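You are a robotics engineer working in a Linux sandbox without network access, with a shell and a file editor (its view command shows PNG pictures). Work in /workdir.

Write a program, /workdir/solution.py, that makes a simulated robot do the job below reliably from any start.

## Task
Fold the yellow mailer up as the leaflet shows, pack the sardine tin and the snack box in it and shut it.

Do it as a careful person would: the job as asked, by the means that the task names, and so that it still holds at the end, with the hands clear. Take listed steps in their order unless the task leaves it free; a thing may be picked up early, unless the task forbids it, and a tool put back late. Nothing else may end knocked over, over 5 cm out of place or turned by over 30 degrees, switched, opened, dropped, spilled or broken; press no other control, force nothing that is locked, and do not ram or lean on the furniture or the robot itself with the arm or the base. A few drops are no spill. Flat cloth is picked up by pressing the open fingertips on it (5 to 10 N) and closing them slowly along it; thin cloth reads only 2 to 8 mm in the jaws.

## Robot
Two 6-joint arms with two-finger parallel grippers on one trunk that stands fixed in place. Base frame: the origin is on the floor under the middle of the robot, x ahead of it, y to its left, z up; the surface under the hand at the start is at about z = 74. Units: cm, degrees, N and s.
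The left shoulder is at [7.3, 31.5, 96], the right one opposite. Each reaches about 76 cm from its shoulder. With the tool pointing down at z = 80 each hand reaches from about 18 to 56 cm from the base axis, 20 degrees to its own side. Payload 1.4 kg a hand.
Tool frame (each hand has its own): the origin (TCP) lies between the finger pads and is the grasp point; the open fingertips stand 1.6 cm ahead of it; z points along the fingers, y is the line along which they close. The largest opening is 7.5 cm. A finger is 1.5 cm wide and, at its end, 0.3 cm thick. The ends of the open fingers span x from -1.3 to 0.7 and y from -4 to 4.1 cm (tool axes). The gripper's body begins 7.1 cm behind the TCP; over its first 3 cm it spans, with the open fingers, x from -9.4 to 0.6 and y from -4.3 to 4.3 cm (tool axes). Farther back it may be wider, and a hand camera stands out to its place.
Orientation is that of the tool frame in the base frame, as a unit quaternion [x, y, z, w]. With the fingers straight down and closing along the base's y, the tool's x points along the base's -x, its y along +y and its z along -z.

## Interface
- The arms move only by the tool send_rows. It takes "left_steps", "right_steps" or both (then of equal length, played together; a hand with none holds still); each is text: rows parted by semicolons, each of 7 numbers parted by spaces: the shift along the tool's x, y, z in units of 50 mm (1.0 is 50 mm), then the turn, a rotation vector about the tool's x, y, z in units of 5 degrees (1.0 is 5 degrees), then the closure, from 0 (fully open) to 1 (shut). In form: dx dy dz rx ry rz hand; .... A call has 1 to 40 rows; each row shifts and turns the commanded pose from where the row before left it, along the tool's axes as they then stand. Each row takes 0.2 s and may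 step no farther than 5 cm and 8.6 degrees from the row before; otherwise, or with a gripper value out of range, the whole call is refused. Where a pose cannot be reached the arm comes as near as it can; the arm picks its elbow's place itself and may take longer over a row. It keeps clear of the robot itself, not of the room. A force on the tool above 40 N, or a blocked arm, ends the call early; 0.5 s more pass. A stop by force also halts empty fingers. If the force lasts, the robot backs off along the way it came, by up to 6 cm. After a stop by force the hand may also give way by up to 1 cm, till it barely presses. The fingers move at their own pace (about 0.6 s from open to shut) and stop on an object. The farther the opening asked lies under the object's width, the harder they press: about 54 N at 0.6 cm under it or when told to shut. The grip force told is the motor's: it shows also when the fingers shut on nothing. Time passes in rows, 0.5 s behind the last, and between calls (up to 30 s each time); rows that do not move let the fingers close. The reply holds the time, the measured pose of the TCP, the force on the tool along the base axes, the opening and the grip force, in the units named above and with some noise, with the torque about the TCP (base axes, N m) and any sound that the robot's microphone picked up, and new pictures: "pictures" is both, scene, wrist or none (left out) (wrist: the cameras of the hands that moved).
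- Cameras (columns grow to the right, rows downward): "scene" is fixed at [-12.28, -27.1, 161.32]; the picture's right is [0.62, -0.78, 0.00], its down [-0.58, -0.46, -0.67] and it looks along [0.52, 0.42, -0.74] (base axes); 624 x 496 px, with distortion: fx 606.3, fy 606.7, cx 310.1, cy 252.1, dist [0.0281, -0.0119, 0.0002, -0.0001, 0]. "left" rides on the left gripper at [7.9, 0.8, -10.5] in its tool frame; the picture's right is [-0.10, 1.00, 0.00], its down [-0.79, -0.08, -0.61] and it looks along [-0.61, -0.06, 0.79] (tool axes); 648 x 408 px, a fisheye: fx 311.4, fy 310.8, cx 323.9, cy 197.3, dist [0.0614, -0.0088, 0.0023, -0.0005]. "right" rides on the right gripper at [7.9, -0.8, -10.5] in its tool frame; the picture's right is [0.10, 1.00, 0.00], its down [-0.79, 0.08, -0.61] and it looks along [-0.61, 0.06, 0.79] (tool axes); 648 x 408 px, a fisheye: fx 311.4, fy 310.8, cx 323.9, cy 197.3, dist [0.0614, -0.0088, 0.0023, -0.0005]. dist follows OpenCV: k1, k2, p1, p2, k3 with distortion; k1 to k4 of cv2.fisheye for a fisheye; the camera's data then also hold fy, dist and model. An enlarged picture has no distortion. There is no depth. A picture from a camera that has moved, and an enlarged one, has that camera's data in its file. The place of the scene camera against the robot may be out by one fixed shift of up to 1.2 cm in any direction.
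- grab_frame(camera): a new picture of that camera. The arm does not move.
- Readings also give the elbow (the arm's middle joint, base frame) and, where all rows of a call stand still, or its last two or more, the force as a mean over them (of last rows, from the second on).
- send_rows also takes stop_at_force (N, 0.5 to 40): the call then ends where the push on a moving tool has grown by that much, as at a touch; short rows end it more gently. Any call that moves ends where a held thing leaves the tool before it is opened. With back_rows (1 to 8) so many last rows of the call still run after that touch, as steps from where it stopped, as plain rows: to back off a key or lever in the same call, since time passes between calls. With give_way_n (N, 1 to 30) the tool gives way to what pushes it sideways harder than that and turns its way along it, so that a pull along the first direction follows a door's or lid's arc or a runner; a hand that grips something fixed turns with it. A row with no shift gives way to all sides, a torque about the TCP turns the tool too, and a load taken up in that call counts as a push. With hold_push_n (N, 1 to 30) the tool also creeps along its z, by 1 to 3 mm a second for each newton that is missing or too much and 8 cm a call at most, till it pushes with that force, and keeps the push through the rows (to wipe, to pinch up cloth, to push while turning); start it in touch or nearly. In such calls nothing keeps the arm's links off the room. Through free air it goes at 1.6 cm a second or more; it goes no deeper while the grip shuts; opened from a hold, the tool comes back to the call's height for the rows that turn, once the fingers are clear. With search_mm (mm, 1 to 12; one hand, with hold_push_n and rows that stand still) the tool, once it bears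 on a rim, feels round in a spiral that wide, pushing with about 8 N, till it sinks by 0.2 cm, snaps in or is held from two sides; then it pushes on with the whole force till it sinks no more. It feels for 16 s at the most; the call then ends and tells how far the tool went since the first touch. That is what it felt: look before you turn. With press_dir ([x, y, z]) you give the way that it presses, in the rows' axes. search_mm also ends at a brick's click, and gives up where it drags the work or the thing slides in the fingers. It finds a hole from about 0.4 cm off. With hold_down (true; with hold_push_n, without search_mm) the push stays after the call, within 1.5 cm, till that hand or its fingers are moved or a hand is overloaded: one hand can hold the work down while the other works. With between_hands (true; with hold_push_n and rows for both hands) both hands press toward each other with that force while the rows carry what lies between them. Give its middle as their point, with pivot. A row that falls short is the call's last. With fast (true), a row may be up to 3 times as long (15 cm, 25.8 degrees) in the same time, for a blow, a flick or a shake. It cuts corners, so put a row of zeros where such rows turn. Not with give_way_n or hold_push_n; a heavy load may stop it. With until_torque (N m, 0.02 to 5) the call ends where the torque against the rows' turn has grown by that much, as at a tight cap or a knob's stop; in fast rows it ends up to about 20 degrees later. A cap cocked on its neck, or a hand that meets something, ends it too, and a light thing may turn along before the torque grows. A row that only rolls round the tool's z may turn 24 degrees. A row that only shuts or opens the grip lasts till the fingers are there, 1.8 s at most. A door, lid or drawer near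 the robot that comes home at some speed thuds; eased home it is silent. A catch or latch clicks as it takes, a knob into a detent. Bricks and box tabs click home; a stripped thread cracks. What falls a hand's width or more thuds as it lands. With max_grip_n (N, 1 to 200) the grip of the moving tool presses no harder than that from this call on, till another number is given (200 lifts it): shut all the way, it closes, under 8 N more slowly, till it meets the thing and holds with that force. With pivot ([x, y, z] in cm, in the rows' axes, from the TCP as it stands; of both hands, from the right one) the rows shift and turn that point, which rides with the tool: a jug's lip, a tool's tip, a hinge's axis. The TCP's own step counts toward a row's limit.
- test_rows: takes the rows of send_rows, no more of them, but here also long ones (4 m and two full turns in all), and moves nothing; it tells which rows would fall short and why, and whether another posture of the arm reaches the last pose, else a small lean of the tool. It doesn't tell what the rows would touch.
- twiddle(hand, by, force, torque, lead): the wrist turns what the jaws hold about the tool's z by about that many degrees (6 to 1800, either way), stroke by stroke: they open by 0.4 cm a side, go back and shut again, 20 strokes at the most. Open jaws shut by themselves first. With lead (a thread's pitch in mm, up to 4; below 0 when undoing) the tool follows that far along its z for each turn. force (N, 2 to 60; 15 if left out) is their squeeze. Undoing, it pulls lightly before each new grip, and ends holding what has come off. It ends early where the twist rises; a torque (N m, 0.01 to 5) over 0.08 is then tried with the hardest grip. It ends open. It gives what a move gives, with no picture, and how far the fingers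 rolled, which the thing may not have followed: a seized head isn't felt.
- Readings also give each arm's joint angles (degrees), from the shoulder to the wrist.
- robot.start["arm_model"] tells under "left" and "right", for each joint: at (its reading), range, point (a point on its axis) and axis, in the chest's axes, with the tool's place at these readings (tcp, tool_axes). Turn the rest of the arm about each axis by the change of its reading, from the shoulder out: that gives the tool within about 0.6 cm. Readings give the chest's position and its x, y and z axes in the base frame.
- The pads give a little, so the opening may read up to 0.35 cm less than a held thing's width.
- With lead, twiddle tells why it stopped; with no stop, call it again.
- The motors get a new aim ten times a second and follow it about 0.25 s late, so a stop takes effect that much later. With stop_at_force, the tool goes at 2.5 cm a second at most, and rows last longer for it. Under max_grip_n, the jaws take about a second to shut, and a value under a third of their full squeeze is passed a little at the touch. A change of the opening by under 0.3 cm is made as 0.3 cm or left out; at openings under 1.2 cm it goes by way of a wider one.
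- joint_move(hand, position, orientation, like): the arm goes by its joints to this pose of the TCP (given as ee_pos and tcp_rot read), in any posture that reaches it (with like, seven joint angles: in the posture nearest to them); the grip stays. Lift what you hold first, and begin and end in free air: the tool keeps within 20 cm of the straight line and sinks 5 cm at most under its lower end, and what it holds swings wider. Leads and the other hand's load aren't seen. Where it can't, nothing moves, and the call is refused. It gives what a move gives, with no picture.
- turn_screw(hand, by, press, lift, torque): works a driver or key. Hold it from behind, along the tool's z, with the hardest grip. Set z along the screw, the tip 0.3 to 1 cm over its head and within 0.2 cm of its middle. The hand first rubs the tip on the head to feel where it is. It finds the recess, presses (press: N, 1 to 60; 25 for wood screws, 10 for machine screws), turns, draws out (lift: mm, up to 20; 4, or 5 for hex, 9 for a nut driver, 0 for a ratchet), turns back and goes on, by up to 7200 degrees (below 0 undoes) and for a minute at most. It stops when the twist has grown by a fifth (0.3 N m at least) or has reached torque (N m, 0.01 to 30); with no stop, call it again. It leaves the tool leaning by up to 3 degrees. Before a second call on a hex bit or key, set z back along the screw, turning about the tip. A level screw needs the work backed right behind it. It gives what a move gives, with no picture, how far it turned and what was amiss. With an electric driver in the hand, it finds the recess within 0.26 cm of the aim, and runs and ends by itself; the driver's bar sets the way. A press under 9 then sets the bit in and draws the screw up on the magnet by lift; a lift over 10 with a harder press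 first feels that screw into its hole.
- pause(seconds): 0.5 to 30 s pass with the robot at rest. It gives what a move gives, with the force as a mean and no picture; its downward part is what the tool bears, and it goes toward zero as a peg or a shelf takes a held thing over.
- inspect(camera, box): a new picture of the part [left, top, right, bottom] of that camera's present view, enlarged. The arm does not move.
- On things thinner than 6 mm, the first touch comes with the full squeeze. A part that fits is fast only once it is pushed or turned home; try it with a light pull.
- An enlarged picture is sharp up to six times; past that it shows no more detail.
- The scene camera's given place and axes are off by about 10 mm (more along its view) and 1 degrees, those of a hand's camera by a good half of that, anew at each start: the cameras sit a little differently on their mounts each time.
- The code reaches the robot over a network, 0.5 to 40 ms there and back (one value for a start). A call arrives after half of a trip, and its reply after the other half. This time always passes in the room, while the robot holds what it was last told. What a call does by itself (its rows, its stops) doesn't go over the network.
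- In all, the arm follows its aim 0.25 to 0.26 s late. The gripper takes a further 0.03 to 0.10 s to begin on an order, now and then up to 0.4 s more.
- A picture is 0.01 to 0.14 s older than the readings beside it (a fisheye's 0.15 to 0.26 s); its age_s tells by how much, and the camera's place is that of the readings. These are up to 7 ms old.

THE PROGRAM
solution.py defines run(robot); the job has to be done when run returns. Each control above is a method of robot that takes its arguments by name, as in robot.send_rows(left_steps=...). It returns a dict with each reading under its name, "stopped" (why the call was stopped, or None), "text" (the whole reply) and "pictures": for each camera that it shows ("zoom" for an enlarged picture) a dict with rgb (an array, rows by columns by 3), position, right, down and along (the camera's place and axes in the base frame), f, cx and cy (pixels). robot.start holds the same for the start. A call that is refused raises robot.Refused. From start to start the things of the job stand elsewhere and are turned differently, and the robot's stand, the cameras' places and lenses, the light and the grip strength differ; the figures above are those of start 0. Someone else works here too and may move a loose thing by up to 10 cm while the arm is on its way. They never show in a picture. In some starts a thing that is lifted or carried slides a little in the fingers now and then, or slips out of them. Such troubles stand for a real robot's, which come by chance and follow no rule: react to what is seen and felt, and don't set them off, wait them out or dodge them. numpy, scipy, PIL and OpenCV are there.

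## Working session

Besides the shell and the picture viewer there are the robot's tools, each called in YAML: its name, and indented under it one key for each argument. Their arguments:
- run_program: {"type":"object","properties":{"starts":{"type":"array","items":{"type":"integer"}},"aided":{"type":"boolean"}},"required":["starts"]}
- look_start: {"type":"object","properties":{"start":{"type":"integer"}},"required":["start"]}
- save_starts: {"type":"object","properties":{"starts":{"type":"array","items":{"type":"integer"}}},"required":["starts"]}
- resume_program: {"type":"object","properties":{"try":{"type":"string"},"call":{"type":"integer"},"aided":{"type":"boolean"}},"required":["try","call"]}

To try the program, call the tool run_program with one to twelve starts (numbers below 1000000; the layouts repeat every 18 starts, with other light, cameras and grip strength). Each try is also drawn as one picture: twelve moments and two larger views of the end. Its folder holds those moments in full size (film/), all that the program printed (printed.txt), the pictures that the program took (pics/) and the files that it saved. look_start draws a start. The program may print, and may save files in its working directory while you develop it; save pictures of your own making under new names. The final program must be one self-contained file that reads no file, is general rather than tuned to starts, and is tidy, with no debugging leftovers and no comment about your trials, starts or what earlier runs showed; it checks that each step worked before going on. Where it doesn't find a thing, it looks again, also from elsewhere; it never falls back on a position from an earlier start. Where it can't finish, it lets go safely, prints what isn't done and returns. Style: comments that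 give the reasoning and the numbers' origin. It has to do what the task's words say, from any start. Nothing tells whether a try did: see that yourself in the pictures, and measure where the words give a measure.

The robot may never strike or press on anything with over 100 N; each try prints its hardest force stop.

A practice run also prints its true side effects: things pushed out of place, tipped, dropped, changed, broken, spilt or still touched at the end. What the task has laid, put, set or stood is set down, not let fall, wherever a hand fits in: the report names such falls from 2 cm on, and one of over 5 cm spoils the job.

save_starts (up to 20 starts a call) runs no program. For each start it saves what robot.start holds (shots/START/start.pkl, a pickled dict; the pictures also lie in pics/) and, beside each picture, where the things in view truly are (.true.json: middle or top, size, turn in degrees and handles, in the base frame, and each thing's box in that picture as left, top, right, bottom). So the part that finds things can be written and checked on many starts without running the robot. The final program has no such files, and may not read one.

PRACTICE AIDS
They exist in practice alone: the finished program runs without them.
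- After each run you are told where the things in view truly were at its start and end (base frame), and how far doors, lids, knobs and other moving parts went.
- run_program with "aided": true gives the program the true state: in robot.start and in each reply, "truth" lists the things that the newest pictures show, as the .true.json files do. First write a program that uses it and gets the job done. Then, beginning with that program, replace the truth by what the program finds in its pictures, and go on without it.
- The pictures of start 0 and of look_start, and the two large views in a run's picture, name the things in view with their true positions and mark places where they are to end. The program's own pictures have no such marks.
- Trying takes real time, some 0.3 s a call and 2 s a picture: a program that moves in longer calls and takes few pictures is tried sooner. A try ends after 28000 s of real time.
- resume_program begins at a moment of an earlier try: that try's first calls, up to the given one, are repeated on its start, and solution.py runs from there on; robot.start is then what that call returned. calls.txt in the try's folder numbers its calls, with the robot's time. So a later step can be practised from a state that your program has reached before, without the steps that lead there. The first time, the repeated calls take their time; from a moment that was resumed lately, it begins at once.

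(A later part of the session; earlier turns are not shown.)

```bash
cd /workdir; ls; ls src dev; wc -l src/*.py dev/*.py
```

```text
dev
pics
runs
shots
solution.py
src
start0
dev:
__pycache__
bot.py
box.py
build.sh
cal_1.pkl
cal_15.pkl
calib1.py
calib2.py
core.py
exp.py
fitk.py
h.py
kin.py
l.sh
last.sh
lib0.py
mont.py
p1.py
p2.py
p3.py
p4.py
p5.py
p6.py
p7.py
p8.py
p9.py
sol.py
st.py
st_a.pkl
st_b.pkl
st_c.pkl
st_d.pkl
st_e.pkl
st_f.pkl
st_f2.pkl
st_f3.pkl
st_g.pkl
st_h.pkl
st_i.pkl
st_j.pkl
st_j2.pkl
st_k.pkl
st_l.pkl
st_m.pkl
st_n.pkl
st_o.pkl
st_p.pkl
top.py
true_pose.npy
vis.py

src:
p1_base.py
p2_box.py
p3_vision.py
p5_job.py
   280 src/p1_base.py
    55 src/p2_box.py
   210 src/p3_vision.py
    92 src/p5_job.py
    41 dev/bot.py
    80 dev/box.py
    14 dev/calib1.py
    38 dev/calib2.py
   129 dev/core.py
    23 dev/exp.py
    12 dev/fitk.py
    57 dev/h.py
    66 dev/kin.py
    15 dev/lib0.py
    17 dev/mont.py
    14 dev/p1.py
    19 dev/p2.py
    12 dev/p3.py
    14 dev/p4.py
     7 dev/p5.py
    17 dev/p6.py
     4 dev/p7.py
     6 dev/p8.py
     7 dev/p9.py
   637 dev/sol.py
   188 dev/st.py
    13 dev/top.py
    44 dev/vis.py
  2111 total
```

```bash
cd /workdir; cat src/p1_base.py src/p2_box.py
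```

```text
import cv2
import numpy as np
from scipy.ndimage import map_coordinates
from scipy.optimize import least_squares
from scipy.spatial.transform import Rotation

TABLE = 74.0


class Trouble(Exception):
    """A step did not turn out as it should."""


# ---------------------------------------------------------------- poses (cm, degrees)

def sind(a):
    return np.sin(np.radians(a))


def cosd(a):
    return np.cos(np.radians(a))


def rot(x=0.0, y=0.0, z=0.0):
    return cv2.Rodrigues(np.radians([x, y, z]))[0]


def rotvec(R):
    return Rotation.from_matrix(R[:3, :3]).as_rotvec(degrees=True)


def pose(p=(0, 0, 0), R=np.eye(3)):
    T = np.eye(4)
    T[:3, :3], T[:3, 3] = R, p
    return T


def inv(T):
    return pose(-T[:3, :3].T @ T[:3, 3], T[:3, :3].T)


def apply(T, points):
    return np.asarray(points, float) @ T[:3, :3].T + T[:3, 3]


def twist(x):
    return pose(x[:3], rot(*x[3:]))


def flat(x, y, heading, z=TABLE):
    return pose([x, y, z], rot(z=heading))


def heading(T):
    return np.degrees(np.arctan2(T[1, 0], T[0, 0]))


def about(point, R):
    """The turn R about an axis through the point."""
    return pose(point, R) @ pose(-np.asarray(point, float))


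def length(v):
    return np.linalg.norm(v, axis=-1)


# ---------------------------------------------------------------- the arms

TIP = np.array([0.1, 0, 1.6])           # middle of the fingers' ends, in the tool frame
DOWN = np.diag([-1.0, 1, -1])           # fingers straight down, closing along y
MIRROR = np.diag([1.0, -1, 1, 1])

# Links as robot.start["arm_model"] shows them: yaw, shoulder, elbow, wrist pitch, wrist side, roll.
UPPER_ARM, FOREARM, WRIST, ELBOW_KINK = 26.4, 25.22, 7.4, 13.76
HAND = np.array([4.44, 0, 16.64])
# A joint's motor yields to a load (80 N m/rad in the arm, 10 in the wrist), in degrees per N m.
GIVE = np.degrees(1 / np.array([80, 80, 80, 10, 10, 10.0]))
# What the readings don't show, as expected value and spread: six joint offsets, the camera's
# seat, the arm's seat on the chest, and each joint's flex behind its motor in degrees per N m.
FIT_MEAN = np.r_[np.zeros(16), -1.4, 0, 0, 0.09, 0.08, 0.83, 1.5, 0.7]
FIT_SPREAD = np.r_[[1.5] * 6, [0.5] * 3, [0.9] * 3, [0.5] * 3, [0.7] * 3, 1e-3, 0.03, 0.04, 0.15, 0.3, 0.3]
# The joints' friction: so many degrees a joint stops short of its command.
FRICTION = np.array([0.12, 0.23, 0.22, 0.14, 0.15, 0.13])


def chain(sign, q):
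    """Tool pose, and each joint's point and axis, at the joint angles q."""
    T, points, axes = pose([6, 30 * sign, 96]), [], []
    for offset, k, angle in (((0, 0, 0), 2, q[0]), ((2, 0, 0), 1, q[1]), ((0, 0, UPPER_ARM), 1, q[2] - ELBOW_KINK),
                             ((0, 0, FOREARM), 1, q[3] + ELBOW_KINK), ((0, 0, WRIST), 0, -q[4]), ((0, 0, 0), 2, q[5])):
        link, i, j = pose(offset), (k + 1) % 3, (k + 2) % 3
        link[i, i] = link[j, j] = cosd(angle)
        link[j, i] = sind(angle)
        link[i, j] = -link[j, i]
        T = T @ link
        points.append(T[:3, 3])
        axes.append(T[:3, k] * (-1 if k == 0 else 1))
    return T @ pose(HAND), np.array(points), np.array(axes)


def joints(sign, T):
    """Joint angles (elbow up) for a tool pose, and the degrees left to the nearest limit."""
    x, z = T[:3, 0], T[:3, 2]
    wrist = apply(T, -HAND) - [6, 30 * sign, 96]
    yaw = np.arctan2(wrist[1], wrist[0])
    ahead, aside = np.array([np.cos(yaw), np.sin(yaw), 0]), np.array([-np.sin(yaw), np.cos(yaw), 0])
    pitch = np.arctan2(z @ ahead, z[2]) % (2 * np.pi)
    r, h = wrist @ ahead - 2 - WRIST * np.sin(pitch), wrist[2] - WRIST * np.cos(pitch)
    span = np.hypot(r, h)
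    elbow = np.arccos(np.clip((span ** 2 - UPPER_ARM ** 2 - FOREARM ** 2) / (2 * UPPER_ARM * FOREARM), -1, 1))
    shoulder = np.arctan2(r, h) - np.arctan2(FOREARM * np.sin(elbow), UPPER_ARM + FOREARM * np.cos(elbow))
    x0 = ahead * np.cos(pitch) - [0, 0, np.sin(pitch)]
    q = np.degrees([yaw, shoulder, elbow, pitch - shoulder - elbow, np.arcsin(np.clip(z @ aside, -1, 1)),
                    np.arctan2(x @ np.cross(z, x0), x @ x0)]) + [0, 0, ELBOW_KINK, -ELBOW_KINK, 0, 0]
    return q, min(88 - abs(q[3]), 88 - abs(q[4]), 118 - abs(q[5]), 175 - q[2], 118 - q[1], 88 + q[1],
                  (UPPER_ARM + FOREARM - span) * 10)


def weight_torques(T, points, axes):
    """The arm's own weight at each joint (N m), less its usual value, which the offsets take up."""
    centres = np.r_[(points[1:4] + points[2:5]) / 2, [apply(T, [-4, 0, -11])]]
    carried = np.array([1.2, 0.9, 0.45, 0.8]) * (np.array([1, 2, 3, 5]) >= np.arange(6)[:, None])   # kg
    lever = carried @ centres - carried.sum(1)[:, None] * points
    return 0.098 * (lever[:, 0] * axes[:, 1] - lever[:, 1] * axes[:, 0]) - [0, 11, 6, 0, 0, 0]


class Way:
    """A pose of the tool, with the jaws' gap and the force that the tool is to exert at its point pt."""

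    def __init__(self, T, gap=None, force=(0, 0, 0), pt=TIP, torque=(0, 0, 0)):
        self.T, self.gap = T, gap
        self.force, self.pt, self.torque = (np.array(v, float) for v in (force, pt, torque))

    @property
    def point(self):
        return apply(self.T, self.pt)

    def but(self, **changes):
        return Way(**{**vars(self), **changes})

    def moved(self, frame):
        return Way(frame @ self.T, self.gap, frame[:3, :3] @ self.force, self.pt, frame[:3, :3] @ self.torque)

    def mirrored(self):
        m = np.array([1, -1, 1])
        return Way(MIRROR @ self.T @ MIRROR, self.gap, m * self.force, m * self.pt, -m * self.torque)

    def toward(self, goal, t):
        """Part way to the goal: its point goes straight while the tool turns evenly."""
        R = self.T[:3, :3] @ rot(*t * rotvec(inv(self.T) @ goal.T))
        mix = [a + t * (b - a) for a, b in ((apply(self.T, goal.pt), goal.point), (self.force, goal.force),
                                            (self.torque, goal.torque), (self.gap, goal.gap), (self.pt, goal.pt))]
        return Way(pose(mix[0] - R @ goal.pt, R), mix[3], mix[1], mix[4], mix[2])


def way(point, R, gap=None, force=(0, 0, 0), pt=TIP):
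    """The tool turned by R with its point pt at the given point."""
    return Way(pose(np.asarray(point, float) - R @ np.asarray(pt, float), R), gap, force, pt)


class Arm:
    """What is known of one arm. Poses are true ones, except 'read' and 'command'."""

    def __init__(self, name, reply):
        self.name, self.sign = name, 1 if name == "left" else -1
        self.fit = FIT_MEAN.copy()
        self.update(reply)
        self.mount = inv(self.read) @ camera_pose(reply["pictures"][name])
        self.rest_here(self.opening)

    def update(self, reply):
        self.read = pose(reply[self.name + "_ee_pos"], Rotation.from_quat(reply[self.name + "_tcp_rot"]).as_matrix())
        self.opening = reply[self.name + "_opening"]
        self.q = joints(self.sign, self.read)[0]

    def rest_here(self, gap):
        self.command, self.lead, self.trim = self.read, np.zeros(6), np.zeros(6)
        self.aim = Way(self.true(), gap)
        self.aim_q = self.q

    def refit(self, fit):
        self.fit = fit
        self.aim = self.aim.but(T=self.model(self.aim_q, weight_torques(*chain(self.sign, self.aim_q)), fit))

    def seat(self, fit):
        root = np.array([6, 30 * self.sign, 92])
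        return pose(root) @ twist(fit[12:18]) @ pose(-root)

    def model(self, q, torques, fit):
        return self.seat(fit) @ chain(self.sign, q + fit[:6] + fit[18:] * torques)[0]

    def true(self):
        """Where the tool is. The wrist's lag behind its command tells the load that bends it further."""
        lag = joints(self.sign, self.command)[0] - self.q - FRICTION * self.lead
        load = lag / GIVE * [0, 0, 0, 1, 1, 1]
        return self.model(self.q, weight_torques(*chain(self.sign, self.q)) - load, self.fit)

    def camera(self):
        return self.true() @ self.mount @ twist(self.fit[6:12])

    def margin(self, w):
        return joints(self.sign, inv(self.seat(self.fit)) @ w.T)[1]

    def readings_for(self, w):
        """The joints' readings when the tool is at w and exerts its force, and the load on each joint."""
        q = joints(self.sign, inv(self.seat(self.fit)) @ w.T)[0]
        T, points, axes = chain(self.sign, q)
        load = (axes * (np.cross(apply(T, w.pt) - points, w.force) / 100 + w.torque)).sum(1)
        return q - self.fit[:6] - self.fit[18:] * (weight_torques(T, points, axes) - load), load

    def rows_to(self, w):
        """Rows that take the tool to w. The command leads by the load's give and by the friction."""
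        q, load = self.readings_for(w)
        self.lead = np.clip(self.lead + (q - self.aim_q) / 0.3, -1, 1)
        goal = chain(self.sign, q + GIVE * load + FRICTION * self.lead + self.trim)[0]
        if joints(self.sign, goal)[1] < 0.5:
            raise Trouble(f"the {self.name} arm can't reach there")
        step = inv(self.command) @ goal
        self.command, self.aim, self.aim_q = goal, w, q
        return step


class Rig:
    """Both arms, moved together along lists of ways."""

    def __init__(self, robot):
        self.robot, self.reply = robot, robot.start
        self.left, self.right = self.arms = [Arm(name, robot.start) for name in ("left", "right")]

    def call(self, control, **arguments):
        reply = getattr(self.robot, control)(**arguments)
        if "left_ee_pos" in reply:
            self.reply = reply
            for arm in self.arms:
                arm.update(reply)
        return reply

    def move(self, plan, step=3.0, turn=6.0, still=0, **options):
        """plan: {arm: way or ways}, played together, at most step cm and turn degrees a row."""
        plan = {arm: ways if isinstance(ways, list) else [ways] for arm, ways in plan.items()}
        before = {arm: dict(vars(arm)) for arm in plan}
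        rows = {arm: [] for arm in plan}
        try:
            for i in range(max(map(len, plan.values()))):
                self.add_leg({arm: ways[min(i, len(ways) - 1)] for arm, ways in plan.items()}, step, turn, rows)
        except Trouble:
            for arm in plan:
                vars(arm).update(before[arm])
            raise
        for arm in plan:
            rows[arm] += [self.row(np.eye(4), arm.aim.gap)] * still
        heard = ""
        for first in range(0, len(rows[arm]), 40):
            reply = self.call("send_rows", **{arm.name + "_steps": ";".join(text[first:first + 40])
                                              for arm, text in rows.items()}, **options)
            heard += reply["text"]
            if reply["stopped"] or "out of reach" in reply["text"]:
                for arm in plan:
                    arm.rest_here(arm.aim.gap)
                raise Trouble(reply["stopped"] or "an arm could not go on")
        return heard

    def add_leg(self, goals, step, turn, rows):
        starts = {arm: arm.aim for arm in goals}
        goals = {arm: w if w.gap is not None else w.but(gap=arm.aim.gap) for arm, w in goals.items()}
        count = max(max(length(w.point - apply(starts[arm].T, w.pt)) / step,
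                        length(rotvec(inv(starts[arm].T) @ w.T)) / turn) for arm, w in goals.items())
        count = max(1, int(np.ceil(count - 1e-6)))
        for k in range(1, count + 1):
            steps = {arm: arm.rows_to(starts[arm].toward(w, k / count)) for arm, w in goals.items()}
            # A change of the lead may make a row too long (5 cm, 8.6 degrees): it is split.
            parts = 1 + int(max(max(length(D[:3, 3]) / 4.9, length(rotvec(D)) / 8.5) for D in steps.values()))
            for arm, D in steps.items():
                R = rot(*rotvec(D) / parts)
                rows[arm] += [self.row(pose(np.linalg.matrix_power(R.T, n) @ D[:3, 3] / parts, R), arm.aim.gap)
                              for n in range(parts)]

    @staticmethod
    def row(step, gap):
        return " ".join(f"{v:.6f}" for v in (*step[:3, 3] / 5, *rotvec(step) / 5, np.clip(1 - gap / 7.5, 0, 1)))


# ---------------------------------------------------------------- the mailer
# Its frame: origin under the middle of the floor, X toward the lid, Y to the left. The sizes
# are measured on the flat blank; a crease turns about the middle of the card's thickness.

CARD = 0.3
HALF_X, RIM, LID_CREASE, TUCK_CREASE = 6.15, 6.4, 12.44, 24.36


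def symmetric(half):
    return half + [(x, -y) for x, y in half[::-1] if y]


# name: (parent, a point of the crease, direction away from the crease, outline)
PANELS = {
    "floor": (None, (0, 0), (1, 0), symmetric([(-HALF_X, 10.32), (HALF_X, 10.32)])),
    "front": ("floor", (-HALF_X, 0), (-1, 0),
              symmetric([(-11.31, 0), (-11.45, 0.55), (-11.85, 0.95), (-12.4, 1.1), (-12.4, 10.03), (-HALF_X, 10.03)])),
    "back": ("floor", (HALF_X, 0), (1, 0), symmetric([(HALF_X, 10.03), (LID_CREASE, 10.03)])),
    "lid": ("back", (LID_CREASE, 0), (1, 0), symmetric([(LID_CREASE, 9.25), (TUCK_CREASE, 9.25)])),
    "tuck": ("lid", (TUCK_CREASE, 0), (1, 0),
             symmetric([(TUCK_CREASE, 8.76), (28.0, 8.75), (28.75, 8.57), (29.49, 8.09), (29.93, 7.4), (30.12, 6.65)])),
}
SIDE_PANELS = {
    "front ear": ("front", (-HALF_X, 10), [(-12.19, 10), (-11.96, 13.25), (-10.6, 15.71), (-6.85, 15.71),
                                           (-6.47, 15.35), (-6.47, 10)]),
    "back ear": ("back", (HALF_X, 10), [(6.47, 10), (6.47, 15.35), (6.85, 15.71), (10.66, 15.71), (12.04, 13.25),
                                        (12.25, 10)]),
    "outer": ("floor", (0, 10.32), [(-6.3, 10.32), (-6.3, 16.65), (6.3, 16.65), (6.3, 10.32)]),
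    "top": ("outer", (0, 16.63), [(-5.87, 16.63), (-5.87, 17.31), (5.87, 17.31), (5.87, 16.63)]),
    "inner": ("top", (0, 17.31), [(-5.87, 17.31), (-5.57, 23.37), (-4.55, 23.37), (-4.4, 23.75), (-2.1, 23.75),
                                  (-1.95, 23.37), (1.95, 23.37), (2.1, 23.75), (4.4, 23.75), (4.55, 23.37),
                                  (5.57, 23.37), (5.87, 17.31)]),
    "wing": ("lid", (LID_CREASE, 9.21), [(12.7, 9.21), (12.9, 10.15), (13.29, 11.03), (13.99, 11.91), (15.04, 12.86),
                                         (16.49, 13.85), (17.8, 14.59), (21.88, 14.59), (23.74, 9.21)]),
}
PANELS.update({f"{side} {name}": (f"{side} {parent}" if parent in SIDE_PANELS else parent, (x, sign * y), (0, sign),
                                  [(a, sign * b) for a, b in outline])
               for side, sign in (("left", 1), ("right", -1))
               for name, (parent, (x, y), outline) in SIDE_PANELS.items()})


def fold(angles):
    """For each panel, the motion that takes it from its place in the flat blank to its folded place."""
    placed = {None: np.eye(4)}
    for name, (parent, crease, (dx, dy), _) in PANELS.items():
        a = angles.get(name, 0)
        placed[name] = placed[parent] @ about([*crease, CARD / 2], rot(a * dy, -a * dx)) if a else placed[parent]
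    return placed


def on_panel(name, angles, x, y, off=0.0):
    """The point (x, y) of the flat blank when folded, off cm away from the panel's outer face."""
    return apply(fold(angles)[name], [x, y, -off])
```

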